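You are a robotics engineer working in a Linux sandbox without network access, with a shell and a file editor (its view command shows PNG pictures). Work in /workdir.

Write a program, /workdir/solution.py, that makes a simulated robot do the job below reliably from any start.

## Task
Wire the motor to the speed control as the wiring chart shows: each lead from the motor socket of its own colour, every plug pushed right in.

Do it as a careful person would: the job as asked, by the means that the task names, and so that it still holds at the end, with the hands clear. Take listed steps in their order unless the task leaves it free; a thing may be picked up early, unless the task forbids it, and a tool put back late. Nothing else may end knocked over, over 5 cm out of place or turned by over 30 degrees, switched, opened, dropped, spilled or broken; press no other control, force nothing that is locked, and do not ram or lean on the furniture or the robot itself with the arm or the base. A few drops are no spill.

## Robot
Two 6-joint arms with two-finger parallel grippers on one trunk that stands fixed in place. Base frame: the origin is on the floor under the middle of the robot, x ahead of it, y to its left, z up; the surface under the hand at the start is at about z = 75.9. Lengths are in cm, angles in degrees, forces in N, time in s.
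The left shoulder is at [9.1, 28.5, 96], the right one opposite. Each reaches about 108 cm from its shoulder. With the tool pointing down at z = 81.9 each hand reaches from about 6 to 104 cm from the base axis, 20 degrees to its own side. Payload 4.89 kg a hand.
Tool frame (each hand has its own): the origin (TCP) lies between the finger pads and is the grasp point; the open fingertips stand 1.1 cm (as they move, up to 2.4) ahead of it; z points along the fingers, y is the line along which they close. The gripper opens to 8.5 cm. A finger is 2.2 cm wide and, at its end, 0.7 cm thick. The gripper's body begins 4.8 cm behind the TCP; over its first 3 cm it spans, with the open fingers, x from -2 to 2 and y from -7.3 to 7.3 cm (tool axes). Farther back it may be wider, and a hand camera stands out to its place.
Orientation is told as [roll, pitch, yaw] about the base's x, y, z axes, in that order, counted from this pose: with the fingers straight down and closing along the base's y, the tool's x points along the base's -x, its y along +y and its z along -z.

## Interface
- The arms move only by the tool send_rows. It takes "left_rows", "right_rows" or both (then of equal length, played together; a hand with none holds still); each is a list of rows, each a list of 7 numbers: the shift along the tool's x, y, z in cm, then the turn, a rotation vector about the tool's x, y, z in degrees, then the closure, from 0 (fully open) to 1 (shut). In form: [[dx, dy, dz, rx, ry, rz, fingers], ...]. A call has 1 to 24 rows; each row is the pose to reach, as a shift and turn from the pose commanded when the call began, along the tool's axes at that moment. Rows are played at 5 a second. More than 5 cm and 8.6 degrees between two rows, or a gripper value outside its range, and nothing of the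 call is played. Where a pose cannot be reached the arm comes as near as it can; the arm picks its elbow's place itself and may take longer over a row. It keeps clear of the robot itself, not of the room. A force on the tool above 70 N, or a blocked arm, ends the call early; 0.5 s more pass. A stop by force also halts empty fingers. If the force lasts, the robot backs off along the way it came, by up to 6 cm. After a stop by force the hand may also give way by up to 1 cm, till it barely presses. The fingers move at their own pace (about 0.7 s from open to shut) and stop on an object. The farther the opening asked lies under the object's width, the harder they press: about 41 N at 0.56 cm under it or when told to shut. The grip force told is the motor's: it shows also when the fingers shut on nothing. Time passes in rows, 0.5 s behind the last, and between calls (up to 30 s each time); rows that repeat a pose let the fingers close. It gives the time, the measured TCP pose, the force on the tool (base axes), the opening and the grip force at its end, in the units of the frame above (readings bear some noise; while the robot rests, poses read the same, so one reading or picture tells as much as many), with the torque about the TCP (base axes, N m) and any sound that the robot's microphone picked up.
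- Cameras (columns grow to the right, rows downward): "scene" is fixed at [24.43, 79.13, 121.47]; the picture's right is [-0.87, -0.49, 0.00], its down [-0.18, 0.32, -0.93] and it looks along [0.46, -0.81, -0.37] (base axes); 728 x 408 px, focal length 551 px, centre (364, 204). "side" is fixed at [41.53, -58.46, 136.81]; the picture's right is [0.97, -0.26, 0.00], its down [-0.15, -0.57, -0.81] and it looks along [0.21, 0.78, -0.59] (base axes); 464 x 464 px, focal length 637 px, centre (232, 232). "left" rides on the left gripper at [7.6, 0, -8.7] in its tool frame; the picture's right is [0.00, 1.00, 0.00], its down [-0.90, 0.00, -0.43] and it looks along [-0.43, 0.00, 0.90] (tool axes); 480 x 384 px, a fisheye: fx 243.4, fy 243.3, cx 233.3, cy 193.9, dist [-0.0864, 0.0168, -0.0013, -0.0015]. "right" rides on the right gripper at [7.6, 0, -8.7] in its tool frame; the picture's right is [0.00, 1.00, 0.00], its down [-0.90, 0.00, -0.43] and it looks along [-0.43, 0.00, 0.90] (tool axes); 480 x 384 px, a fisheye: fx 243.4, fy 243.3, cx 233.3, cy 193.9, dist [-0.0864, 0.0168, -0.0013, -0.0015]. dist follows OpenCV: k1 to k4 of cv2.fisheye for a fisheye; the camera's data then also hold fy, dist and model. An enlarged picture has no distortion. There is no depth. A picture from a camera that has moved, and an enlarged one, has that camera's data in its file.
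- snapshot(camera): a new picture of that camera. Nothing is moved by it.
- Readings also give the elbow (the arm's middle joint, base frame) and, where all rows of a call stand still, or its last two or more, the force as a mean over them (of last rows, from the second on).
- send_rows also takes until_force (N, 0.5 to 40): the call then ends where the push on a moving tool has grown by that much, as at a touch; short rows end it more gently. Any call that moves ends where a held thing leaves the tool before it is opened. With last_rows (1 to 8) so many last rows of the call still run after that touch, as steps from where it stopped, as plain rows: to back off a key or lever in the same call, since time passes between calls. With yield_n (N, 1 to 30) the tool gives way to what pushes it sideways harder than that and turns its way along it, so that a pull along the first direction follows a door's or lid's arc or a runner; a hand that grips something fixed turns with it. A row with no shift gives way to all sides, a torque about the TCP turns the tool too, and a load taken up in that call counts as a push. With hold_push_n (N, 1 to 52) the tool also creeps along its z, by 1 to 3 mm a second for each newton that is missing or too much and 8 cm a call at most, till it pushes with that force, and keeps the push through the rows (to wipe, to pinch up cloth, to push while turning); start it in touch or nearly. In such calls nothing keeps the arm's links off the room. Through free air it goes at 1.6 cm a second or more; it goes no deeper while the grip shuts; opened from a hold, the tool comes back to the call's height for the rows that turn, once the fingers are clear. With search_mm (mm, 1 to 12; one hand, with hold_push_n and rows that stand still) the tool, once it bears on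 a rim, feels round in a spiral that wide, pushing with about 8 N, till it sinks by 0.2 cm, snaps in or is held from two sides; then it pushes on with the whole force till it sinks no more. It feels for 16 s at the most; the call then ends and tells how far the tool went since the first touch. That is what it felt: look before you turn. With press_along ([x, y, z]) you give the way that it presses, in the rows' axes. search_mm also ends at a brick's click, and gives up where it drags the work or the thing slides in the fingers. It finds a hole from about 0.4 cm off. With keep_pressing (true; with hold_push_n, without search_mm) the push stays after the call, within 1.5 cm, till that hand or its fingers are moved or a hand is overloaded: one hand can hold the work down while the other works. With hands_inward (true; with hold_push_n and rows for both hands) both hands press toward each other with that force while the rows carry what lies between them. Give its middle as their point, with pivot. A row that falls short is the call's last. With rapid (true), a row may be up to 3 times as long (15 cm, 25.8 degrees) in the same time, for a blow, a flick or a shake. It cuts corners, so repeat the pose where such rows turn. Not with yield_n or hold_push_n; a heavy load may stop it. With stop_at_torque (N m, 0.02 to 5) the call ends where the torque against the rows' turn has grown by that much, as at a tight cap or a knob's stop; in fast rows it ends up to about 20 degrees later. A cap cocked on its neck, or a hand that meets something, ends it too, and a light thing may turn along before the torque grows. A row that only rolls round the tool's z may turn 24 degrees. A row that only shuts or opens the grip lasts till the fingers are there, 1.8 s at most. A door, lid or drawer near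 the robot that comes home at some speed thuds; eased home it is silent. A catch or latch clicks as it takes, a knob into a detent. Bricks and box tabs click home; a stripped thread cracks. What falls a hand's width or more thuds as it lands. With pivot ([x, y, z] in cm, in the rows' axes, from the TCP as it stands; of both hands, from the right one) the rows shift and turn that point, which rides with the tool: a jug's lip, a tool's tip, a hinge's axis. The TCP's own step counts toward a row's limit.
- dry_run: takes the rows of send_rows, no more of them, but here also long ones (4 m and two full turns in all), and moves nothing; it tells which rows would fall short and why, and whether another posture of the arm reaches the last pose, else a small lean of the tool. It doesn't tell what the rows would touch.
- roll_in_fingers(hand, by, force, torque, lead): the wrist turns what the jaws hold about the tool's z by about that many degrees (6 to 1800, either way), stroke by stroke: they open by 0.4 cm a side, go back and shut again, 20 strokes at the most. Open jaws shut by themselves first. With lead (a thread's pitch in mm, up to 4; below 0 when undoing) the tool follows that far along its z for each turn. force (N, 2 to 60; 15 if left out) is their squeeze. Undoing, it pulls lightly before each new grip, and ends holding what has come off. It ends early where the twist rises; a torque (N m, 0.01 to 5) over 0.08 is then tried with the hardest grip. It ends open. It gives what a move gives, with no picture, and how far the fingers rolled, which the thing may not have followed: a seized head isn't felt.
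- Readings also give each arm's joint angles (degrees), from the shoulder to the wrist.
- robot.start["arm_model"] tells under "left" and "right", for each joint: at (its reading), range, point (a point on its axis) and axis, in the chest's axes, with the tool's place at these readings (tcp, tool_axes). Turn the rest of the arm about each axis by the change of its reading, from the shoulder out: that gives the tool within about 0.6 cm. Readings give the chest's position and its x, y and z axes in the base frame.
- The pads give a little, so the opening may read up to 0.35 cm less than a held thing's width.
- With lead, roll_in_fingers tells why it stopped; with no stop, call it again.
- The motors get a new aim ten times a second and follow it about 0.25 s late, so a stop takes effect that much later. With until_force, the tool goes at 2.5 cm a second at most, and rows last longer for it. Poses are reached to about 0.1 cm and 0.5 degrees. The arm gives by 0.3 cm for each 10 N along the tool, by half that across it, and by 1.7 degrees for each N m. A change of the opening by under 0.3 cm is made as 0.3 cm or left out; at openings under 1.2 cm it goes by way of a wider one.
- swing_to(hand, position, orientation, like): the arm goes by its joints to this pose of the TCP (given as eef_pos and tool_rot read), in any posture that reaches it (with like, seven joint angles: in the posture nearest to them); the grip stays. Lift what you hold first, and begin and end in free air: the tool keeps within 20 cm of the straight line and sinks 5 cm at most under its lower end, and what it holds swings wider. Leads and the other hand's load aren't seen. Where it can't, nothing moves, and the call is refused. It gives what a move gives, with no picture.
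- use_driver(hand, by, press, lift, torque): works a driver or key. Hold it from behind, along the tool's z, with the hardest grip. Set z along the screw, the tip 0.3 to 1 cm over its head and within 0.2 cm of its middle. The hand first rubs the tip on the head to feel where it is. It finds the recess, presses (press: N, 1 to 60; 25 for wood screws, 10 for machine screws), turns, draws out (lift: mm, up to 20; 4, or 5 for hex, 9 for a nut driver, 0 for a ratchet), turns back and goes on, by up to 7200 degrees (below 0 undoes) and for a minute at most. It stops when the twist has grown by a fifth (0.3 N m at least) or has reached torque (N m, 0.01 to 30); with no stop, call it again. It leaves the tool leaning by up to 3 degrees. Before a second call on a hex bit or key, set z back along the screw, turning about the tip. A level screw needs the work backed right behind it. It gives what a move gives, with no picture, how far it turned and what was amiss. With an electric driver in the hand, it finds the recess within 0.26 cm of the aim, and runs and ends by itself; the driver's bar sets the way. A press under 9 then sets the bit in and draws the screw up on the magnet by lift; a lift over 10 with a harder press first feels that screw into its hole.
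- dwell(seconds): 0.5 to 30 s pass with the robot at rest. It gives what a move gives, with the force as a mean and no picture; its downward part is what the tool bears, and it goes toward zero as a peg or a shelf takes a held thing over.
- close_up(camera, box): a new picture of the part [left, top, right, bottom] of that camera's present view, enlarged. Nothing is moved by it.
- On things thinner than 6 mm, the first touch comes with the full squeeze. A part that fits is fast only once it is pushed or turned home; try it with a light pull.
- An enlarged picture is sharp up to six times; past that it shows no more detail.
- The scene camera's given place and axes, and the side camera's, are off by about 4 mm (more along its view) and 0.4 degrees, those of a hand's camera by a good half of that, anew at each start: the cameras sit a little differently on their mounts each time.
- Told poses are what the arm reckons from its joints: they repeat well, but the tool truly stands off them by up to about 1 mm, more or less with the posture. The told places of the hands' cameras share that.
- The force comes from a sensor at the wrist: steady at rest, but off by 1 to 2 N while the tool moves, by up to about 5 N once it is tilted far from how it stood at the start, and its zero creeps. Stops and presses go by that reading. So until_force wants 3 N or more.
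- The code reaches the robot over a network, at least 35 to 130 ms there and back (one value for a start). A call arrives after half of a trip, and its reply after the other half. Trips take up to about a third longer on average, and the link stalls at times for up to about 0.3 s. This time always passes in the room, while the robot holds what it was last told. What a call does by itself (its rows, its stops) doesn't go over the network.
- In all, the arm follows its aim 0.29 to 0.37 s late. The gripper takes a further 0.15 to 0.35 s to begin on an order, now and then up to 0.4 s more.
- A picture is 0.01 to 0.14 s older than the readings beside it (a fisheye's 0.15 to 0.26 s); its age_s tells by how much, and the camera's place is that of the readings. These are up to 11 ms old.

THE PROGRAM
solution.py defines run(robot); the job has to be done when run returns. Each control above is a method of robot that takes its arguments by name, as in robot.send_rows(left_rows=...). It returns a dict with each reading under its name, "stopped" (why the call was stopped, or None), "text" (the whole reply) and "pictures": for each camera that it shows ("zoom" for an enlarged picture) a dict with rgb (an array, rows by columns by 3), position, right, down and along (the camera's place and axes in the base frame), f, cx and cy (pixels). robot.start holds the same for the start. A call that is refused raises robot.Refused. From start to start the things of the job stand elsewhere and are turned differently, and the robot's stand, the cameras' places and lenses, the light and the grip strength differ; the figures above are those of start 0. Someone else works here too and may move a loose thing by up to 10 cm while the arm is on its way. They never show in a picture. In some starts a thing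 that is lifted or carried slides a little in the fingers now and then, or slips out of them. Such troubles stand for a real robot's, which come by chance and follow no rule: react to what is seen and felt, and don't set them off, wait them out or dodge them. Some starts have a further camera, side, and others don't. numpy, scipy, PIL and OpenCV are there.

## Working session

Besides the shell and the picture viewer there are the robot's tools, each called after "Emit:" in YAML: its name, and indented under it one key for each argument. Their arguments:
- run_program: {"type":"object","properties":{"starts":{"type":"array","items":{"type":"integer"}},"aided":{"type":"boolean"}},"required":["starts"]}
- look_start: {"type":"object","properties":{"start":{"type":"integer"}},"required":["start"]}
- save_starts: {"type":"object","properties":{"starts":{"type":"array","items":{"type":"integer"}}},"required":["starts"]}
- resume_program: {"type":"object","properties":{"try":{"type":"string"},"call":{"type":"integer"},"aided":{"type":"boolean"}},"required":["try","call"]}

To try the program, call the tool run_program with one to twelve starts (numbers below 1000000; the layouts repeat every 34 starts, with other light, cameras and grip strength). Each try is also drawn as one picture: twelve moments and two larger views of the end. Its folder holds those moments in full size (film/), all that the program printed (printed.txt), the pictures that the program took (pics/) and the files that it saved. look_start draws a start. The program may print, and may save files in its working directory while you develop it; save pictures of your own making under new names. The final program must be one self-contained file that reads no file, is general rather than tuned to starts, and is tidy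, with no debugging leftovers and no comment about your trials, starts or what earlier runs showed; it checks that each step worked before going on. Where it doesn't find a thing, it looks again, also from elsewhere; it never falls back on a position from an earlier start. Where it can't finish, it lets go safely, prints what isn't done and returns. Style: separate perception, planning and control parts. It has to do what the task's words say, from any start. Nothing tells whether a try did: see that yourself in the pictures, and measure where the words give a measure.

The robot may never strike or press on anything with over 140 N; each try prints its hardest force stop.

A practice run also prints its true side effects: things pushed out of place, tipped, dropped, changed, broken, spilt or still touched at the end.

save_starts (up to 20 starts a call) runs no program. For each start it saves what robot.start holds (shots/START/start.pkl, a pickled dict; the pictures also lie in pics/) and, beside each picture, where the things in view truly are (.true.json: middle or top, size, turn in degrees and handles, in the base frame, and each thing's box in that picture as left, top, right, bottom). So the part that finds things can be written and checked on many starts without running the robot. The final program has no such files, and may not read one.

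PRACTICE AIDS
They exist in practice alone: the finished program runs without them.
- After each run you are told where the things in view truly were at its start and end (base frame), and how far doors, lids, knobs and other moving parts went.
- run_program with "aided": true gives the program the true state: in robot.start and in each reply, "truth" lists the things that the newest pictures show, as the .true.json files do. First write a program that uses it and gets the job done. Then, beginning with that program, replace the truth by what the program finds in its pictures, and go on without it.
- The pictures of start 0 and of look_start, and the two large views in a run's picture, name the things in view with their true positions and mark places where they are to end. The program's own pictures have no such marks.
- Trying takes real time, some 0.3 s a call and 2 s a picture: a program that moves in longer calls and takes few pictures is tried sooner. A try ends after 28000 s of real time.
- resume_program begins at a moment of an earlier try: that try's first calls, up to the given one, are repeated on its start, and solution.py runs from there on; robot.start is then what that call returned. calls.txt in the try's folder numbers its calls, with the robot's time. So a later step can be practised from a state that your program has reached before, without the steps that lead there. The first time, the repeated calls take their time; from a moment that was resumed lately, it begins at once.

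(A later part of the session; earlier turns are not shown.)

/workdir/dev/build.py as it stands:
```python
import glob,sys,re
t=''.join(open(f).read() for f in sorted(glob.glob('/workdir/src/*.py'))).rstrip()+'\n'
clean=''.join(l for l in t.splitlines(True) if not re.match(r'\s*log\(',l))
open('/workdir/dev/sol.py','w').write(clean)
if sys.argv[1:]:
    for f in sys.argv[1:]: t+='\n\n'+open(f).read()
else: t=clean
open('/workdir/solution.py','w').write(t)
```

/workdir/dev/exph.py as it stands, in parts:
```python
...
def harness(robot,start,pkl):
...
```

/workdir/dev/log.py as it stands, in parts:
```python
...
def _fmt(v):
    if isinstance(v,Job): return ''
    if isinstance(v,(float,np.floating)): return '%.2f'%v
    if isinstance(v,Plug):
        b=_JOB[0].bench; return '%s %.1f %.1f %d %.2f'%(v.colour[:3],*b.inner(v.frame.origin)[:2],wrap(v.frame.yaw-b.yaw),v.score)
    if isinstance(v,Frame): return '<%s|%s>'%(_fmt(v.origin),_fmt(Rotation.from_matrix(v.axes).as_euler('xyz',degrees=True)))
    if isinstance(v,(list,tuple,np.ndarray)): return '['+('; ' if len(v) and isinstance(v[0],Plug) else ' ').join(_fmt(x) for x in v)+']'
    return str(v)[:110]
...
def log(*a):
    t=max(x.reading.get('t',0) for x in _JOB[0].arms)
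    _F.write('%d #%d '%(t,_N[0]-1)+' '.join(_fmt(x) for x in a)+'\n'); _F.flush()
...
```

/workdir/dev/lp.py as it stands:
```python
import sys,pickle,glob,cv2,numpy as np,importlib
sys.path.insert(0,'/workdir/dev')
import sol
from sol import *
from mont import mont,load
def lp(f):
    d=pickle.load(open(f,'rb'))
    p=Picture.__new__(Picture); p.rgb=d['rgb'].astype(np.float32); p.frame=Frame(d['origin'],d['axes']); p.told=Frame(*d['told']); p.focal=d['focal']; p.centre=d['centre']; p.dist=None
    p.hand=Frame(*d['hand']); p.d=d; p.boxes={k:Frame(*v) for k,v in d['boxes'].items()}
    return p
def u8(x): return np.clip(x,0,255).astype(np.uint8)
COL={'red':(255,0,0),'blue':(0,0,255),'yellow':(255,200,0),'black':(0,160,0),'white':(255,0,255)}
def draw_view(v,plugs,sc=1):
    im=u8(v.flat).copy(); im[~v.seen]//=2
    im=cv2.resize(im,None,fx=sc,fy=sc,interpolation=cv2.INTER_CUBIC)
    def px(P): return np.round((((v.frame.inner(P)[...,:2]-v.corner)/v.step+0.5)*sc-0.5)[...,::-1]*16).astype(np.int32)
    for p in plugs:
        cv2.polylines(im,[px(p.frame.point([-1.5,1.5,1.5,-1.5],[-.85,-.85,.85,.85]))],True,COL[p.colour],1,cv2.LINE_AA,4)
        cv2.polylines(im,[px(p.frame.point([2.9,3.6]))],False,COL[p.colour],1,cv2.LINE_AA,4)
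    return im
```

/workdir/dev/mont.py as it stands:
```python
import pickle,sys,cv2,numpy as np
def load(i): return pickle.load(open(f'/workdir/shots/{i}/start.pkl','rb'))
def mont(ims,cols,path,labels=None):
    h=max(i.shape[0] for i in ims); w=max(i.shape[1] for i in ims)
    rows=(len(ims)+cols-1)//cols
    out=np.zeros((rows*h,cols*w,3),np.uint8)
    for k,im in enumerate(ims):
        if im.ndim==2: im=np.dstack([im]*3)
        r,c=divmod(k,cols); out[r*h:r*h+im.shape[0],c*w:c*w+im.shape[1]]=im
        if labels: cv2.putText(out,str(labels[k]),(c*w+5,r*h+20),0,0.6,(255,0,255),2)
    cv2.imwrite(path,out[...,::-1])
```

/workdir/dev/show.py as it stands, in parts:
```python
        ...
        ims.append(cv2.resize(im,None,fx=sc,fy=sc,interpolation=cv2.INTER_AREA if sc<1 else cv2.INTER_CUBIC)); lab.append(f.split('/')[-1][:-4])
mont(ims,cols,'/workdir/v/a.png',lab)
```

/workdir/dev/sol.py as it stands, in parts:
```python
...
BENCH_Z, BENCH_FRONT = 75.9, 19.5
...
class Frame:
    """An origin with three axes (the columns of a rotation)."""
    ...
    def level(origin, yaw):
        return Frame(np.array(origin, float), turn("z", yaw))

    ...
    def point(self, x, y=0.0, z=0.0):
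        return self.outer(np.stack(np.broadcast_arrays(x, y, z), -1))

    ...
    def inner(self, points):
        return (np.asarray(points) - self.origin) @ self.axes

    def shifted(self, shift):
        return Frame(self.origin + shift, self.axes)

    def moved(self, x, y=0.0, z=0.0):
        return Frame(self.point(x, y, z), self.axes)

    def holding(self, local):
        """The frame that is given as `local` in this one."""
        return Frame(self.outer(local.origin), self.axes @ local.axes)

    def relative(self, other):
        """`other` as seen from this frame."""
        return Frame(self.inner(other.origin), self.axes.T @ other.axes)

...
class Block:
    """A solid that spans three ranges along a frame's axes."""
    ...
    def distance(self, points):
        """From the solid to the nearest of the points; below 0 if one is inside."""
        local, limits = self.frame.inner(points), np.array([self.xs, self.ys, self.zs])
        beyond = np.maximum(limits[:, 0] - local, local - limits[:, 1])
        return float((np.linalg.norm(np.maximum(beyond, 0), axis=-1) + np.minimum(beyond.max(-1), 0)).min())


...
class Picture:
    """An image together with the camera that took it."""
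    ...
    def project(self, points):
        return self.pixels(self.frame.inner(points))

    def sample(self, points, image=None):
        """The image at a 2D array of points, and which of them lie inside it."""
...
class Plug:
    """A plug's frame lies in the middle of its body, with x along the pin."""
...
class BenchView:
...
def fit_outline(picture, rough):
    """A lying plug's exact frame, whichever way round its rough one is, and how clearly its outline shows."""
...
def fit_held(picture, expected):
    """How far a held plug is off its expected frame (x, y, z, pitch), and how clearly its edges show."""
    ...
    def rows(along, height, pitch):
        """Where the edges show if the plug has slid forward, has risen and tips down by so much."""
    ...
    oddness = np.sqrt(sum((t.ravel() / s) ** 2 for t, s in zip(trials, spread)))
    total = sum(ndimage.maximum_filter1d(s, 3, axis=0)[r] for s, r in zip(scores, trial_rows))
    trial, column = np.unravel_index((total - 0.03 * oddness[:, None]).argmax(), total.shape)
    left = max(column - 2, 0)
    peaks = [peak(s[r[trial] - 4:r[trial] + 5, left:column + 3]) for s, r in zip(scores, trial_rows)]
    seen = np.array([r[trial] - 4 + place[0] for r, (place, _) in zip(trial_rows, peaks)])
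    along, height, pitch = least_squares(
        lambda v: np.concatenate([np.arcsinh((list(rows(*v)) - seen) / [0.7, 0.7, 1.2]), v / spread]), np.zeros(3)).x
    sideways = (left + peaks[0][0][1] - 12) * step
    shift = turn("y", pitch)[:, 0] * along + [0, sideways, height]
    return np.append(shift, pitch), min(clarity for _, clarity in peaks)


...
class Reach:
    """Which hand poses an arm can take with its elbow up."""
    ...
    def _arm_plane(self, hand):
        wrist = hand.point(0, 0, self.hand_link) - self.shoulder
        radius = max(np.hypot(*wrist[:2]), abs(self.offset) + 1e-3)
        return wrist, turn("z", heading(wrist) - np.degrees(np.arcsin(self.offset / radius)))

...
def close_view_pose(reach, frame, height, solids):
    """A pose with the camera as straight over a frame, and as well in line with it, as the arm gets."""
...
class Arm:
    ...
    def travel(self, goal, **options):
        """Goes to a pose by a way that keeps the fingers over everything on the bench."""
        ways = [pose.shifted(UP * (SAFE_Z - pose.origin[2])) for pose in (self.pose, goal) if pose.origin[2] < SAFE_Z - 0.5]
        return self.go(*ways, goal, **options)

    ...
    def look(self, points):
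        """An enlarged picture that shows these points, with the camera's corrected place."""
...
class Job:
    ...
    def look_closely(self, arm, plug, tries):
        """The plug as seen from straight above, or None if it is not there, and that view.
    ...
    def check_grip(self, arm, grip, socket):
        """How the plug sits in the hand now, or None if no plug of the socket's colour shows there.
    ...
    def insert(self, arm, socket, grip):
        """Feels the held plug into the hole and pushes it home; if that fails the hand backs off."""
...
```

```bash
cd /workdir; awk '$2=="#193",$2=="#220"' runs/024_start85/log.txt | grep -v "plugs \|close \|outline" | cut -d' ' -f2- | cut -c1-110; echo; awk '$2=="#220",$2=="#239"' runs/024_start88/log.txt | grep -v "plugs \|close \|outline" | cut -d' ' -f2- | cut -c1-110
```

```text
#193 NEXT  [bla -7.6 -7.9 20 0.99] control 10
#194 grasp left [2.40 0.53 0 <[0.25 -0.00 -2.22]|[7.00 0.00 0.00]>]
#194 down [-0.02 0.06 0.02] False
#194 grip 1.32 23.70
#194 carry True 1.27 None
#195 held [0.28 0.02 -0.06 12.71] 1.04 False
#195 carry True 1.27 None
#196 held [0.27 0.01 -0.06 13.02] 1.02 False
#196 carry True 1.27 None
#197 held [0.24 0.01 -0.06 13.23] 1.02 False
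#197 carry True 1.27 None
#198 hole -0.03 1.21
#198 probe 0 0.04 [0.63 0.02 0.06] False
#198 push 0.64 False
#198 rock 0.69 False [-20.70 3.00 3.60]
#198 carry True 1.27 None
#199 held [-0.14 0.00 0.03 1.41] 1.01 False
#199 carry True 1.27 None
#200 hole -0.06 1.19
#200 probe 0 0.04 [0.54 -0.04 0.07] False
#200 push 0.60 False
#200 rock 0.64 False [-21.50 3.30 2.70]
#200 spot <[-7.50 -8.15 0.65]|[0.00 0.00 19.23]>
#200 carry True 1.27 None
#203 NEXT  [bla -7.8 -8.2 18 0.92] control 11
#204 grasp left [2.40 1.10 0 <[0.25 -0.00 -2.22]|[0.00 6.00 0.00]>]
#204 down [-0.09 -0.02 0.04] False
#204 grip 1.32 23.50
#204 carry True 1.27 None
#205 held [0.38 0.19 -0.05 5.56] 0.87 True
#205 carry True 1.27 None
#206 held [0.69 0.12 -0.15 14.60] 0.91 False
#206 carry True 1.27 None
#207 held [0.68 0.10 -0.15 14.70] 0.89 False
#207 spot <[-7.50 -8.31 0.65]|[0.00 0.00 14.91]>
#207 carry True 1.27 None
#210 NEXT  [bla -8.4 -8.5 18 0.90] control 12
#211 grasp left [2.40 0.91 0 <[0.25 0.00 -2.22]|[-7.00 0.00 0.00]>]
#211 down [-0.04 -0.09 0.12] False
#211 grip 1.32 23.80
#211 carry True 1.27 None
#212 held [0.35 0.01 -0.08 13.74] 1.02 False
#212 carry True 1.27 None
#213 held [0.28 0.03 -0.07 14.27] 1.01 False
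#213 carry True 1.27 None
#214 held [0.29 0.06 -0.08 14.37] 1.01 False
#214 carry True 1.27 None
#215 hole -0.03 1.19
#215 probe 0 0.04 [0.58 -0.09 0.04] False
#215 push 0.59 False
#215 rock 0.64 False [-21.40 2.60 2.30]
#215 carry True 1.27 None
#216 held [-0.07 0.02 0.04 1.32] 0.90 False
#216 carry True 1.27 None
#217 hole -0.01 1.18
#217 probe 0 0.04 [0.60 0.01 0.06] False
#217 push 0.60 False
#217 rock 0.66 False [-21.20 2.90 1.50]
#217 spot <[-7.50 -8.56 0.65]|[0.00 0.00 15.01]>
#217 carry True 1.27 None

#220 NEXT  [bla -6.9 -12.6 9 0.89] motor 15
#221 grasp right [2.40 0.85 0 <[0.25 -0.00 -2.22]|[7.00 6.00 0.00]>]
#221 down [-0.04 -0.08 0.05] False
#221 grip 1.33 39.20
#221 carry True 1.27 None
#222 held [0.61 -0.01 0.10 -8.04] 0.91 True
#222 carry True 1.27 None
#223 held [0.51 0.10 -0.13 16.39] 0.92 False
#223 carry True 1.27 None
#224 held [0.52 0.07 -0.14 16.42] 0.91 False
#224 spot <[-8.00 -12.36 0.65]|[0.00 0.00 7.11]>
#224 carry True 1.27 None
#227 NEXT  [bla -9.0 -13.6 -16 0.73] motor 16
#228 grasp right [1.90 0.55 0 <[0.25 0.00 -2.22]|[0.00 0.00 0.00]>]
#228 down [-0.03 0.01 0.04] False
#228 grip 1.27 39.10
#228 carry True 1.27 None
#229 held [0.56 0.07 -0.01 3.16] 0.91 False
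#229 carry True 1.27 None
#230 held [0.58 0.14 -0.00 3.01] 0.93 False
#230 carry True 1.27 None
#231 held [0.57 0.10 -0.01 3.10] 0.91 False
#231 carry True 1.27 None
#232 hole 0.04 1.09
#232 probe 0 0.04 [0.65 0.03 0.03] False
#232 push 0.68 False
#232 rock 0.71 False [-22.10 -1.40 3.20]
#232 carry True 1.27 None
#233 held [0.75 0.10 0.08 -5.06] 0.91 True
#233 carry True 1.27 None
#234 held [0.21 -0.04 -0.03 7.34] 0.91 False
#234 carry True 1.27 None
#235 held [0.16 0.06 -0.03 7.73] 0.93 False
#235 carry True 1.27 None
#236 hole 0.05 1.13
#236 probe 0 0.04 [0.65 0.07 -0.03] False
#236 push 1.16 False
#236 rock 1.20 False [-20.70 1.60 2.50]
#236 spot <[-7.50 -12.10 0.65]|[0.00 0.00 -14.05]>
#236 carry True 1.27 None
```

```bash
cd /workdir; rm -f v/a.png; cat > /tmp/v.py <<'EOF'
import sys,re; sys.path.insert(0,'/workdir/dev')
from lp import *
F=[glob.glob('/workdir/runs/%s/%03d*.pkl'%(r,k))[0] for r,ks in [(a.split(':')[0],map(int,a.split(':')[1].split(','))) for a in sys.argv[1:]] for k in ks]
ims=[cv2.resize(u8(lp(f).rgb),(320,320),interpolation=cv2.INTER_AREA) for f in F]
for im,f in zip(ims,F): cv2.putText(im,f.split('/')[-1][:14],(2,12),0,0.45,(255,0,255),1)
while len(ims)%4: ims.append(ims[0]*0)
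cv2.imwrite('/workdir/v/a.png',np.vstack([np.hstack(ims[i:i+4]) for i in range(0,len(ims),4)])[...,::-1])
EOF
cp /tmp/v.py dev/v.py; python3 dev/v.py 024_start85:194,195,198,200,204,205,206,215 024_start88:221,222,232,236
```

```text
(no output)
```

View /workdir/v/a.png

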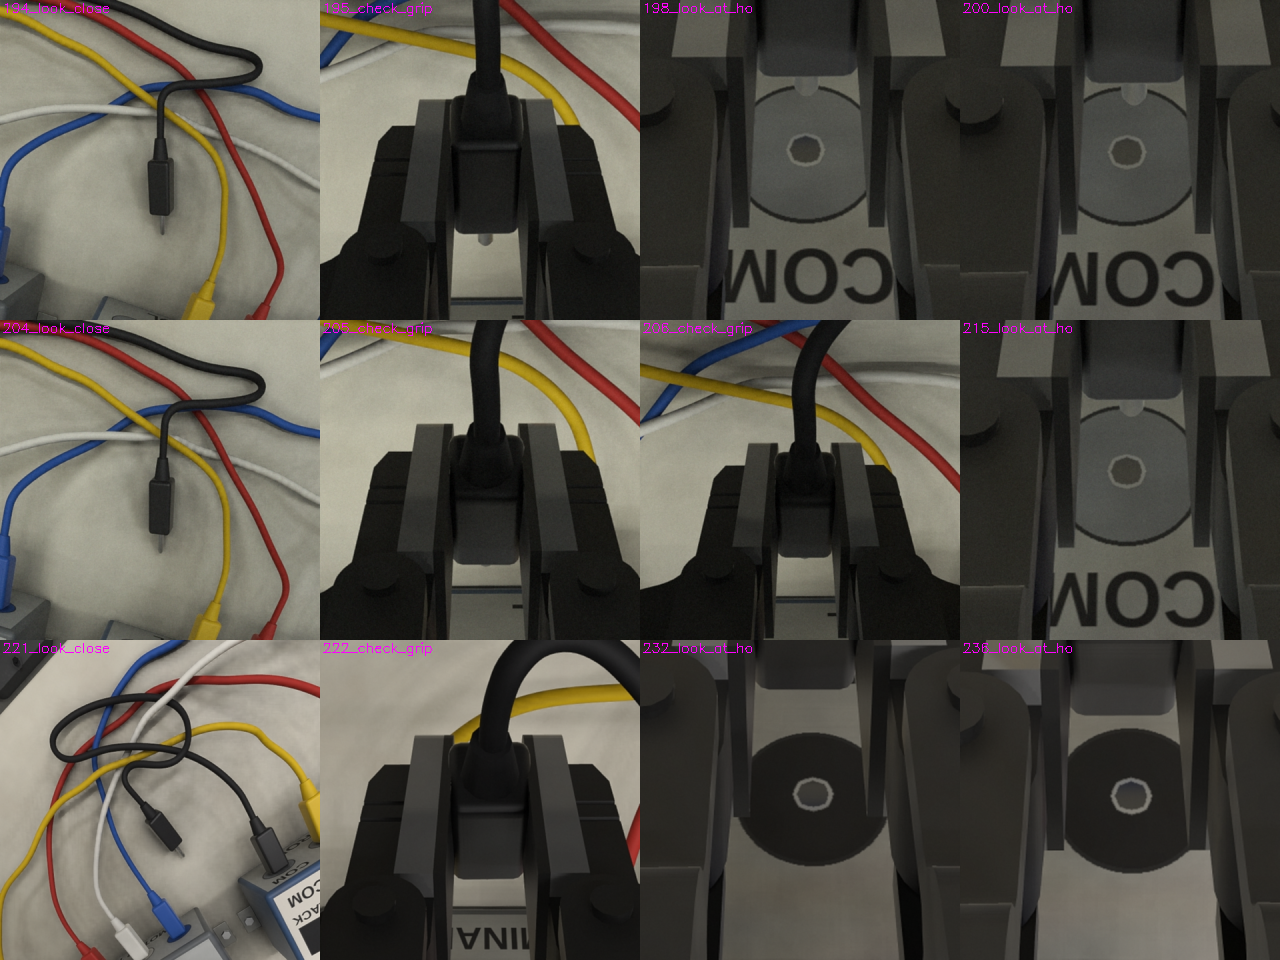

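```bash
cd /workdir; rm -f v/a.png; cat > /tmp/h.py <<'EOF'
import sys,re,collections,inspect; sys.path.insert(0,'/workdir/dev')
from lp import *
src=inspect.getsource(sol.fit_held).replace("    sideways =","""    free=least_squares(lambda v: list(rows(*v))-seen,np.zeros(3)).x; DBG[:]=[free,seen,list(rows(along,height,pitch)),[c for _,c in peaks],scores,picture.sample(expected.point(x, y))[0]]
    sideways =""")
DBG=[]; exec(src)
ims=[]
for r,ks in (('024_start85',(195,196,197,199,205,206,212,216)),('024_start88',(222,223,229,234))):
  for k in ks:
    p=lp('/workdir/runs/%s/%03d_check_grip.pkl'%(r,k)); g=Frame(*p.d['note']['grip'])
    c,cl=fit_held(p,p.hand.holding(g)); print(k,c.round(2),'free',DBG[0].round(2),(DBG[1]-DBG[2]).round(1),np.round(DBG[3],2))
    im=u8(255*(DBG[5]/255)**0.6).copy()
    for s in DBG[1]: cv2.line(im,(0,int(s)),(14,int(s)),(255,0,0),1)
    ims.append(im[60:460])
cv2.imwrite('/workdir/v/a.png',cv2.resize(np.hstack(ims),None,fx=1.3,fy=1.3)[...,::-1])
F=[]
for f in sorted(glob.glob('/workdir/runs/023_*/*check_grip.pkl')):
    p=lp(f); c,cl=fit_held(p,p.hand.holding(Frame(*p.d['note']['grip']))); F.append([*(DBG[0]-c[[0,2,3]]),DBG[0][1]])
print(np.percentile(F,[0,2,16,50,84,98,100],axis=0).round(2))
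EOF
time python3 /tmp/h.py
```

```text
195 [ 0.28  0.02 -0.06 12.71] free [-0.16  0.49 18.2 ] [-8.6  0.1  0.2] [1.13 1.04 1.15]
196 [ 2.700e-01  1.000e-02 -6.000e-02  1.302e+01] free [-0.15  0.47 18.32] [-8.3  0.1  0.2] [1.16 1.02 1.07]
197 [ 2.400e-01  1.000e-02 -6.000e-02  1.323e+01] free [-0.16  0.44 18.16] [-7.7  0.2  0.2] [1.2  1.02 1.08]
199 [-0.14  0.    0.03  1.41] free [-0.59  0.41  3.74] [-0.1  4.6 -0.6] [1.01 1.05 1.18]
205 [ 0.38  0.19 -0.05  5.56] free [ 0.75 -0.34  4.91] [ 0.1 -0.2  4.6] [0.9  0.87 1.06]
206 [ 0.69  0.12 -0.15 14.6 ] free [-0.2   0.73 21.8 ] [-13.5   0.    0.6] [1.   0.91 1.02]
212 [ 3.500e-01  1.000e-02 -8.000e-02  1.374e+01] free [-0.11  0.51 19.34] [-8.8  0.1  0.3] [1.06 1.02 1.15]
216 [-0.07  0.02  0.04  1.32] free [-0.54  0.41  3.63] [-0.1  4.9 -0.5] [0.9  1.03 1.15]
222 [ 0.61 -0.01  0.1  -8.04] free [  1.01  -0.56 -12.08] [ 0.2 -5.8  0.6] [1.39 0.91 1.02]
223 [ 0.51  0.1  -0.13 16.39] free [-0.18  0.54 22.13] [-10.6   0.1   0.5] [0.92 0.95 1.04]
229 [ 0.56  0.07 -0.01  3.16] free [ 0.95  0.63 26.33] [-41.6   0.1  36.5] [0.93 0.91 0.95]
234 [ 0.21 -0.04 -0.03  7.34] free [ 0.36  0.36 23.25] [-30.1   0.   27.5] [0.91 0.93 1.  ]
[[-3.400e-01 -9.300e-01 -1.258e+01 -9.600e-01]
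 [-3.100e-01 -1.400e-01 -7.100e-01 -1.900e-01]
 [-8.000e-02 -3.000e-02 -2.200e-01 -6.000e-02]
 [-1.000e-02  2.000e-02  8.000e-02  2.000e-02]
 [ 3.000e-02  1.000e-01  4.800e-01  1.500e-01]
 [ 1.200e-01  3.800e-01  1.190e+00  4.200e-01]
 [ 7.800e-01  4.100e-01  1.340e+00  4.700e-01]]
real	0m6.747s
user	0m6.517s
sys	0m0.364s
```

View /workdir/v/a.png

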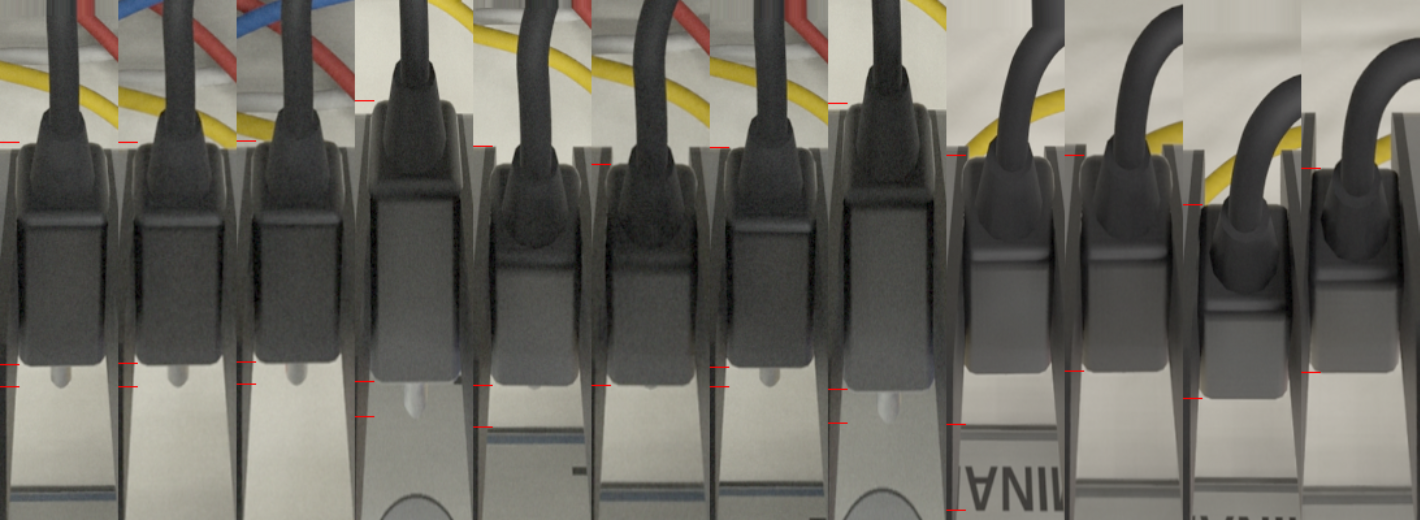

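```bash
cd /workdir; for s in 85:204 88:221 88:228; do r=runs/024_start${s%:*}; t=$(grep " #${s#*:} close" $r/log.txt | cut -d' ' -f1); echo $s $t; awk -v t=$t '$2>=t-0.2 && $2<t+1.5' $r/calls.txt; done
cat > /tmp/e1.py <<'EOF'
def run(robot):
    import os
    s,k,lay=(85,204,17) if 'start85' in os.getcwd() else (88,221,20)
    f=f'/workdir/runs/024_start{s}/{k}_look_closely.pkl'
    J,arm=harness(robot,lay,f)
    c,o,a=pickle.load(open(f,'rb'))['note']['plug']; plug=Plug(c,Frame(o,a),1)
    for y in (0,6,-6,10,-10):
        pose=close_view_pose(arm.reach,plug.frame.moved(0,y),24,J.solids)
        arm.travel(pose,settle=2)
        p=arm.look(Block(plug.frame,(-6.5,6.5),(-6.5,6.5),(0,)).corners)
        fr,cl=fit_outline(p,plug.frame)
        print(y,_fmt(plug.frame.inner(p.frame.origin)),_fmt(plug.frame.relative(fr)),cl)
EOF
python3 dev/build.py dev/log.py dev/exph.py /tmp/e1.py
```

```text
85:204 1310
649 1310.6 s send_rows
650 1310.7 s close_up
88:221 1417
709 1417.4 s send_rows
710 1417.5 s close_up
88:228 1463
732 1463.6 s send_rows
733 1463.7 s close_up
```

Emit:
resume_program:
  try: "024_start85"
  call: 650

```text
start 85: the program ran to its end; ended at 1325 s after 11 calls; force stops 0; side effects: none; picture: runs/025_start85/film.png
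truly, at the start (base frame, cm): yellow patch lead middle [72.6, -18.4, 76.2]; yellow plug middle [66.9, 1.0, 76.5], turned 112.0 degrees; yellow plug middle [79.4, -37.7, 76.5], turned -58.0 degrees; white patch lead middle [70.6, 2.2, 76.3]; white plug middle [73.1, 22.6, 76.5], turned -38.0 degrees; white plug middle [67.1, -18.0, 76.6], turned -102.0 degrees; black patch lead middle [73.1, -12.8, 76.3]; black plug middle [73.2, 7.7, 76.5], turned 44.0 degrees; black plug middle [74.2, -33.1, 76.5], turned -81.0 degrees; blue patch lead middle [77.8, 0.1, 76.2]; blue plug middle [80.0, 20.5, 76.5], turned 113.0 degrees; blue plug middle [77.1, -20.3, 76.5], turned -136.0 degrees; red patch lead middle [78.4, -8.6, 76.3]; red plug middle [77.4, 11.9, 76.6], turned 96.0 degrees; red plug middle [78.5, -29.1, 76.5], turned -80.0 degrees
truly, at the end (base frame, cm): yellow patch lead middle [72.8, -11.9, 78.2]; yellow plug middle [81.1, 0.9, 79.9], turned 95.0 degrees; yellow plug middle [81.2, -25.7, 79.9], turned -92.0 degrees; white patch lead middle [73.2, -0.9, 78.3]; white plug middle [81.1, 11.7, 79.9], turned 101.0 degrees; white plug middle [81.2, -14.9, 79.9], turned -96.0 degrees; black patch lead middle [70.2, -10.9, 77.4]; black plug middle [74.7, -3.7, 77.0], turned -22.0 degrees; black plug middle [81.2, -22.1, 79.9], turned -144.0 degrees; blue patch lead middle [71.9, -0.1, 77.8]; blue plug middle [81.1, 8.1, 79.9], turned -92.0 degrees; blue plug middle [81.2, -11.3, 79.9], turned -146.0 degrees; red patch lead middle [72.1, -7.7, 77.7]; red plug middle [81.2, 4.5, 79.9], turned -91.0 degrees; red plug middle [81.2, -18.5, 79.9], turned -90.0 degrees; meter switch middle [101.6, 4.0, 78.2], turned to 0.0 degrees (shut 0.0, open 90.0)
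truly, parts that move: meter switch turns from 0 (shut) to 90 (open) degrees: 0 at the start, 0 to 0 on the way, 0 at the end; red mains switch turns from 0 (shut) to 90 (open) degrees: 0 at the start, 0 to 0 on the way, 0 at the end
0 [-0.36 -0.07 23.74] <[-0.01 -0.04 0.00]|[0.00 0.00 -2.82]> 1.6040629148483276
6 [-0.33 5.94 23.73] <[0.01 -0.26 0.00]|[0.00 0.00 0.80]> 1.2625716924667358
-6 [-0.27 -6.23 23.70] <[-0.01 0.26 0.00]|[0.00 0.00 -6.37]> 1.5878171920776367
10 [-0.40 9.96 23.67] <[-0.00 -0.39 0.00]|[0.00 0.00 4.03]> 1.021436333656311
-10 [-0.02 -10.44 23.68] <[-0.07 0.39 0.00]|[0.00 0.00 -9.04]> 1.3916609287261963
```

Emit:
resume_program:
  try: "024_start88"
  call: 710

```text
start 88: the program ran to its end; ended at 1432 s after 11 calls; force stops 0; side effects: none; picture: runs/026_start88/film.png
truly, at the start (base frame, cm): yellow patch lead middle [67.1, 7.1, 76.2]; yellow plug middle [67.4, 27.6, 76.5], turned 67.0 degrees; yellow plug middle [66.7, -13.4, 76.5], turned -86.0 degrees; white patch lead middle [71.8, 15.5, 76.2]; white plug middle [73.3, 35.9, 76.5], turned 70.0 degrees; white plug middle [70.3, -5.0, 76.5], turned -98.0 degrees; black patch lead middle [76.6, 18.3, 76.2]; black plug middle [78.3, 38.7, 76.5], turned 128.0 degrees; black plug middle [73.7, -2.0, 76.5], turned -109.0 degrees; blue patch lead middle [76.6, 10.2, 76.3]; blue plug middle [74.3, 30.4, 76.5], turned 85.0 degrees; blue plug middle [76.8, -10.3, 76.5], turned -81.0 degrees; red patch lead middle [80.5, 3.6, 76.2]; red plug middle [80.0, 24.1, 76.5], turned 97.0 degrees; red plug middle [81.1, -16.9, 76.5], turned -94.0 degrees
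truly, at the end (base frame, cm): yellow patch lead middle [72.9, 2.9, 78.6]; yellow plug middle [81.2, 15.9, 79.9], turned -121.0 degrees; yellow plug middle [81.2, -10.7, 79.9], turned 147.0 degrees; white patch lead middle [72.6, 13.3, 78.6]; white plug middle [81.2, 26.7, 79.9], turned 115.0 degrees; white plug middle [81.2, 0.1, 79.9], turned -122.0 degrees; black patch lead middle [70.9, 8.7, 78.4]; black plug middle [75.9, 7.0, 77.1], turned 100.0 degrees; black plug middle [81.2, 12.3, 79.9], turned -90.0 degrees; blue patch lead middle [71.3, 12.8, 77.7]; blue plug middle [81.2, 23.1, 79.9], turned -145.0 degrees; blue plug middle [81.2, 3.7, 79.9], turned 138.0 degrees; red patch lead middle [71.9, 7.8, 77.8]; red plug middle [81.2, 19.5, 79.9], turned -159.0 degrees; red plug middle [81.2, -3.5, 79.9], turned -102.0 degrees; meter switch middle [101.6, 19.0, 78.2], turned to 0.0 degrees (shut 0.0, open 90.0)
truly, parts that move: meter switch turns from 0 (shut) to 90 (open) degrees: 0 at the start, 0 to 0 on the way, 0 at the end; red mains switch turns from 0 (shut) to 90 (open) degrees: 0 at the start, 0 to 0 on the way, 0 at the end
0 [0.09 -0.16 23.18] <[0.23 0.20 0.00]|[0.00 0.00 -2.76]> 1.7101961374282837
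6 [-0.19 5.95 23.15] <[0.27 -0.10 0.00]|[0.00 0.00 2.82]> 1.6311376094818115
-6 [0.05 -6.26 23.16] <[0.24 0.45 0.00]|[0.00 0.00 -7.13]> 1.301743507385254
10 [-0.32 9.93 23.04] <[0.25 -0.30 0.00]|[0.00 0.00 6.30]> 1.4252222776412964
-10 [0.08 -10.08 23.23] <[0.13 -0.14 0.00]|[0.00 0.00 -5.79]> 0.9539654850959778
```

```bash
cd /workdir; rm -f v/a.png; cat > /tmp/h.py <<'EOF'
import sys,re,collections,inspect; sys.path.insert(0,'/workdir/dev')
from lp import *
s=pickle.load(open('/workdir/shots/0/start.pkl','rb'))
c=Frame.level([77.5,19.5,BENCH_Z],0); ims=[]
for cam in ('scene','side'):
    p=Picture(s['pictures'][cam]); im=u8(p.rgb).copy()
    b=Block(c,(8.5,40),(11,70),(0,50)); K=p.project(b.corners).astype(int)
    for i in range(8):
        for j in (1,2,4):
            if not i&j: cv2.line(im,K[i].tolist(),K[i|j].tolist(),(255,0,255),1)
    ims.append(cv2.copyMakeBorder(im,0,464-im.shape[0],0,0,0))
cv2.imwrite('/workdir/v/a.png',np.hstack(ims)[...,::-1])
W=[]
for f in glob.glob('/workdir/runs/0[12][0-9]_*/*look_closely.pkl'):
    p=lp(f); w=p.boxes['control'].inner(p.hand.point(0,0,25)); W.append((*w.round(1),p.d['side'],f[14:]))
for w in sorted([w for w in W if w[1]>0],reverse=True)[:6]: print(*w)
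EOF
python3 /tmp/h.py
```

```text
3.9 7.6 40.2 left 023_start71/016_look_closely.pkl
3.5 5.7 40.3 left 016_start12/241_look_closely.pkl
3.4 5.9 40.4 left 016_start12/057_look_closely.pkl
3.4 5.6 40.3 left 016_start12/218_look_closely.pkl
3.3 5.6 40.3 left 016_start12/080_look_closely.pkl
3.2 6.5 40.4 left 016_start12/126_look_closely.pkl
```

View /workdir/v/a.png

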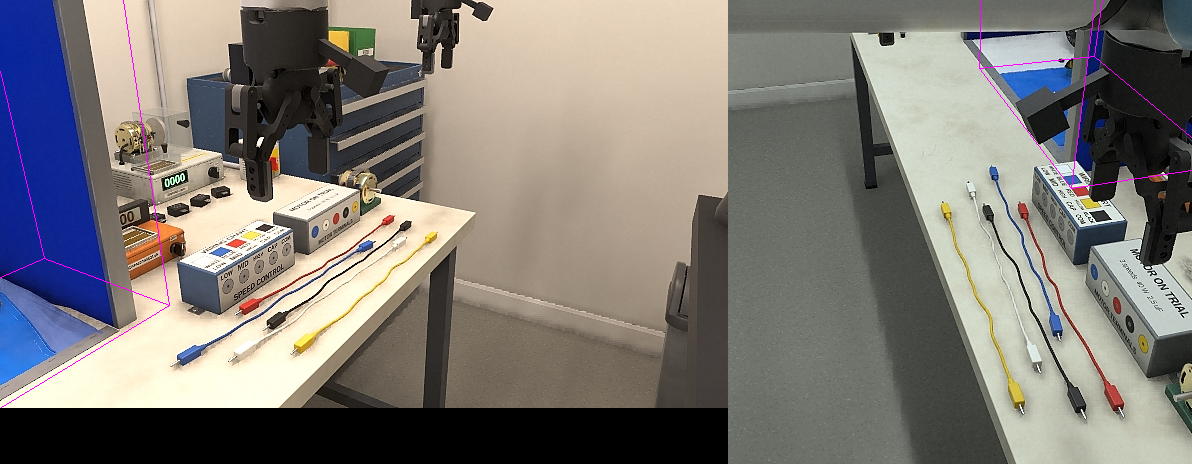

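```bash
cd /workdir; cat > /tmp/h.py <<'EOF'
import sys,re,collections,inspect; sys.path.insert(0,'/workdir/dev')
from lp import *
s=pickle.load(open('/workdir/shots/0/start.pkl','rb'))
c=Frame.level([77.5,19.5,BENCH_Z],0)
p=Picture(s['pictures']['scene'])
for px in ((119,328),(135,319),(0,400),(186,308)):
    d=p.frame.axes@np.append((np.array(px)-p.centre)/p.focal,1); print(px,c.inner(p.frame.origin+d*(BENCH_Z-p.frame.origin[2])/d[2]).round(1))
chest=Frame(np.array(s["chest position"]), np.array(s["chest axes"]).T)
R={k:Reach(s['arm_model'][k],chest) for k in ('left','right')}
print({k:(r.offset,r.wrist_link,r.hand_link) for k,r in R.items()})
W=collections.defaultdict(list)
for f in glob.glob('/workdir/runs/02[034]_*/*.pkl')+glob.glob('/workdir/runs/015_*/*.pkl'):
    d=pickle.load(open(f,'rb'))
    if 'control' not in d['boxes']: continue
    h=Frame(*d['hand']); r=R[d['side']]; b=Frame(*d['boxes']['control'])
    if f.endswith('hole.pkl'): h=h.shifted(b.axes[:,0]*2.7)
    wrist,plane=r._arm_plane(h); link=np.cross(plane[:,1],h.axes[:,2]); j=r.shoulder+wrist-r.wrist_link*link/np.linalg.norm(link)
    pts=np.array([r.shoulder+wrist,j,j-r.offset*plane[:,1]])
    B=Block(b,(9.5,40),(14.5,70),(0,70))
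    W[f.split('/')[-1][4:-4]].append((round(B.distance(pts),1),d['side'],round(b.yaw),f[14:25]))
for k,v in W.items(): print(k,sorted(v)[:4])
EOF
python3 /tmp/h.py
```

```text
(119, 328) [10.2 18.8  0. ]
(135, 319) [10.1 16.1  0. ]
(0, 400) [ 9.9 35.5  0. ]
(186, 308) [ 5.8 10.2  0. ]
{'left': (np.float64(-13.401615000000003), np.float64(10.000620999999999), np.float64(24.209000062766165)), 'right': (np.float64(13.399379), np.float64(10.000532999999999), np.float64(24.213000938391747))}
find_plugs [(21.5, 'left', 0, '015_start20'), (21.5, 'left', 0, '015_start20'), (21.5, 'left', 0, '020_start57'), (21.5, 'left', 0, '020_start57')]
look_at_hole [(12.2, 'left', 0, '024_start86'), (13.0, 'left', 0, '023_start71'), (13.0, 'left', 0, '023_start78'), (13.0, 'left', 0, '023_start81')]
survey [(21.2, 'left', 0, '015_start21'), (21.2, 'left', 0, '020_start55'), (21.2, 'left', 0, '024_start89'), (21.5, 'left', 0, '015_start10')]
check_grip [(22.6, 'left', 0, '023_start70'), (22.7, 'left', 0, '023_start75'), (22.7, 'left', 0, '023_start82'), (22.7, 'left', 0, '024_start84')]
look_closely [(8.1, 'left', 0, '024_start83'), (8.2, 'left', 0, '024_start83'), (8.9, 'left', 0, '023_start71'), (9.5, 'left', 0, '024_start85')]
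check_seats [(13.2, 'right', 0, '024_start89'), (13.3, 'left', 0, '024_start85'), (15.4, 'left', 0, '024_start85'), (15.6, 'left', 0, '015_start17')]
find_boxes [(31.5, 'left', 0, '020_start46')]
```

```bash
cd /workdir; cat > /tmp/h.py <<'EOF'
import sys,re,collections,inspect; sys.path.insert(0,'/workdir/dev')
from lp import *
np.set_printoptions(suppress=True)
src=inspect.getsource(sol.fit_held).replace("    sideways =","""    free=least_squares(lambda v: list(rows(*v))-seen,np.zeros(3)).x; DBG[:]=[free,seen,list(rows(along,height,pitch)),[c for _,c in peaks]]
    sideways =""")
DBG=[]; exec(src)
for f in sorted(glob.glob('/workdir/runs/02[03]_*/*check_grip.pkl')+glob.glob('/workdir/runs/01[45]_*/*check_grip.pkl')):
    p=lp(f); c,cl=fit_held(p,p.hand.holding(Frame(*p.d['note']['grip'])))
    if abs(DBG[0][1])>0.24:
        k=int(f.split('/')[-1][:3]); T=open(f.rsplit('/',1)[0]+'/log.txt').read(); T=T[T.index('#%d held'%k):]; T=T[:T.index('plugs') if 'plugs' in T else None]
        pr=re.findall(r'probe \S+ (\S+) \[(\S+) \S+ (\S+)\]',T)
        print(f[14:29],p.d['note']['socket'][0][:3],c[[0,2,3]].round(2),'free',DBG[0].round(2),round(cl,2),' '.join('%s:%s'%(a[2],a[1]) for a in pr[:3]),'snap' in T)
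EOF
time python3 /tmp/h.py
```

```text
014_start11/030 red [ 0.09  0.04 -0.33] free [-0.28  0.46  0.88] 1.05 -0.08:-0.27 0.24:-0.07 -0.19:-0.26 True
014_start11/037 blu [0.39 0.04 3.4 ] free [0.26 0.25 4.51] 1.17 0.01:0.17 0.13:0.50 True
014_start19/084 whi [-0.   -0.02 -3.03] free [  0.19  -0.39 -16.94] 0.78 0.04:0.47 True
014_start6/036_ blu [-0.02  0.04 -1.23] free [-0.22  0.3  -0.34] 1.05 0.17:0.02 0.16:0.57 True
014_start7/019_ whi [ 0.3  -0.08 12.52] free [ 0.84 -0.52 11.75] 0.79 0.01:0.46 True
015_start10/030 whi [-0.07  0.04  0.66] free [-0.34  0.35  1.67] 0.79 0.14:0.54 True
015_start15/045 whi [0.46 0.   6.13] free [0.26 0.34 8.01] 0.82 -0.07:0.53 True
015_start15/046 whi [0.54 0.   6.34] free [0.4  0.26 7.57] 0.89 -0.07:0.53 True
015_start15/047 whi [0.47 0.01 6.43] free [0.33 0.26 7.72] 0.92 -0.07:0.53 True
015_start17/019 yel [-0.07 -0.05 -6.66] free [ 0.07 -0.24 -7.69] 1.11 -0.06:0.58 True
015_start19/061 whi [-0.19  0.02  6.59] free [-0.59  0.55 10.74] 0.8 -0.16:-0.28 0.15:0.09 -0.18:0.23 False
015_start19/062 whi [-0.1   0.04  7.18] free [-0.48  0.43  8.46] 0.78 -0.16:-0.28 0.15:0.09 -0.18:0.23 False
015_start19/063 whi [ 0.07 -0.02  5.54] free [ 0.28  0.43 27.89] 0.77 -0.16:-0.28 0.15:0.09 -0.18:0.23 False
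015_start19/065 whi [ 0.09  0.06 -8.87] free [ -0.22   0.29 -23.21] 0.46 -0.07:-0.04 0.05:0.04 -0.22:-0.02 False
015_start19/066 whi [-0.07 -0.01 -5.51] free [  0.26  -0.5  -19.1 ] 0.6 -0.07:-0.04 0.05:0.04 -0.22:-0.02 False
015_start20/011 red [-0.02 -0.05 -0.6 ] free [ 0.21 -0.32 -1.58] 0.88 0.04:0.49 True
015_start20/057 red [0.08 0.06 2.09] free [-0.11  0.26  2.99] 1.11 -0.13:0.54 True
015_start20/058 red [0.07 0.04 2.19] free [-0.22  0.38  4.3 ] 1.09 -0.13:0.54 True
015_start20/059 red [0.11 0.04 2.42] free [-0.16  0.35  4.33] 1.03 -0.13:0.54 True
015_start23/049 red [-0.03 -0.05 -3.49] free [ 0.16 -0.26 -4.37] 1.16 0.04:0.64 True
015_start23/057 whi [-0.58 -0.1  -2.87] free [ -0.42  -0.31 -14.36] 0.75 0.19:-0.70 0.13:0.32 False
015_start23/061 whi [-0.06 -0.04 -3.17] free [  0.2   -0.44 -12.51] 0.75  False
015_start23/068 whi [-0.45  0.05  4.25] free [-0.69  0.38  7.14] 0.63  False
015_start23/075 whi [0.49 0.02 5.05] free [0.24 0.35 6.81] 1.0 -0.07:0.54 True
015_start23/076 whi [0.48 0.02 5.27] free [0.23 0.35 7.  ] 0.95 -0.07:0.54 True
015_start23/077 whi [0.38 0.02 5.6 ] free [0.17 0.3  7.05] 0.84 -0.07:0.54 True
020_start38/067 yel [ 0.17  0.   10.69] free [ 0.01  0.24 11.99] 1.13 -0.13:0.53 True
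020_start39/015 blu [-0.13 -0.06 -4.7 ] free [ 0.03 -0.27 -5.74] 1.12 0.01:0.61 True
020_start39/047 red [0.12 0.01 9.26] free [-0.15  0.32 11.1 ] 1.04 -0.15:0.56 True
020_start39/048 red [0.17 0.01 9.92] free [-0.04  0.25 11.24] 1.16 -0.15:0.56 True
020_start42/011 red [-0.03 -0.04 -3.9 ] free [ 0.18 -0.39 -6.72] 0.91 -0.01:0.55 True
020_start42/012 red [ 0.01 -0.04 -1.23] free [ 0.17 -0.27 -2.15] 0.89 -0.01:0.55 True
020_start42/059 bla [-0.13  0.03 -2.89] free [-0.41  0.37 -1.84] 1.04 -0.04:0.42 True
020_start46/054 whi [ 0.04  0.05 -4.17] free [-0.17  0.31 -3.31] 0.97 -0.01:0.50 True
020_start53/015 red [-0.18  0.01 -5.84] free [-0.56  0.42 -4.81] 0.92 -0.00:0.41 True
020_start55/034 red [ 0.07 -0.03 -7.8 ] free [ 0.32 -0.28 -8.69] 0.69 -0.00:0.49 True
020_start57/033 bla [ 1.11  0.1  -2.18] free [ 1.14  1.1  12.25] 0.78 0.00:-0.73 0.10:-0.72 0.05:-0.72 False
020_start57/035 bla [1.72 0.01 2.99] free [1.39 0.61 5.86] 0.83 0.00:-0.73 0.10:-0.72 0.05:-0.72 False
023_start68/035 whi [ 0.01  0.04 -0.38] free [-0.27  0.38  0.71] 0.84 -0.12:0.51 True
023_start70/021 blu [-0.05  0.04 -0.94] free [-0.24  0.27 -0.1 ] 1.16 0.02:0.14 0.15:0.46 True
023_start70/041 whi [ 0.03  0.04 -0.59] free [-0.3   0.42  0.56] 0.88 0.12:0.53 True
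023_start71/018 red [0.29 0.03 5.86] free [0.11 0.25 6.88] 1.04 -0.11:0.45 True
023_start71/019 red [0.21 0.03 5.74] free [-0.01  0.29  7.09] 0.96 -0.11:0.45 True
023_start74/021 red [ 0.17  0.06 -4.35] free [-0.17  0.45 -3.18] 1.05 -0.01:0.55 True
023_start79/027 blu [ 0.22  0.06 -2.33] free [-0.09  0.42 -1.19] 1.13 -0.02:0.33 0.06:0.33 False
023_start79/028 blu [ 0.22  0.06 -2.44] free [-0.09  0.43 -1.28] 1.03 -0.02:0.33 0.06:0.33 False
023_start79/029 blu [ 0.21  0.06 -2.41] free [-0.14  0.47 -1.18] 1.02 -0.02:0.33 0.06:0.33 False
023_start79/031 blu [-0.05  0.03 -1.3 ] free [-0.35  0.42 -0.09] 1.03 0.06:0.33 False
023_start79/039 blu [-0.07  0.05  1.93] free [-0.28  0.26  2.74] 1.09 -0.03:0.46 True
023_start81/038 red [ 0.   -0.03 -0.7 ] free [  0.78  -0.96 -13.28] 0.98 -0.03:0.47 True
023_start90/072 bla [ 0.07 -0.04 -3.13] free [ 0.28 -0.27 -4.01] 1.2 0.04:0.46 True
real	0m25.448s
user	0m22.515s
sys	0m3.044s
```

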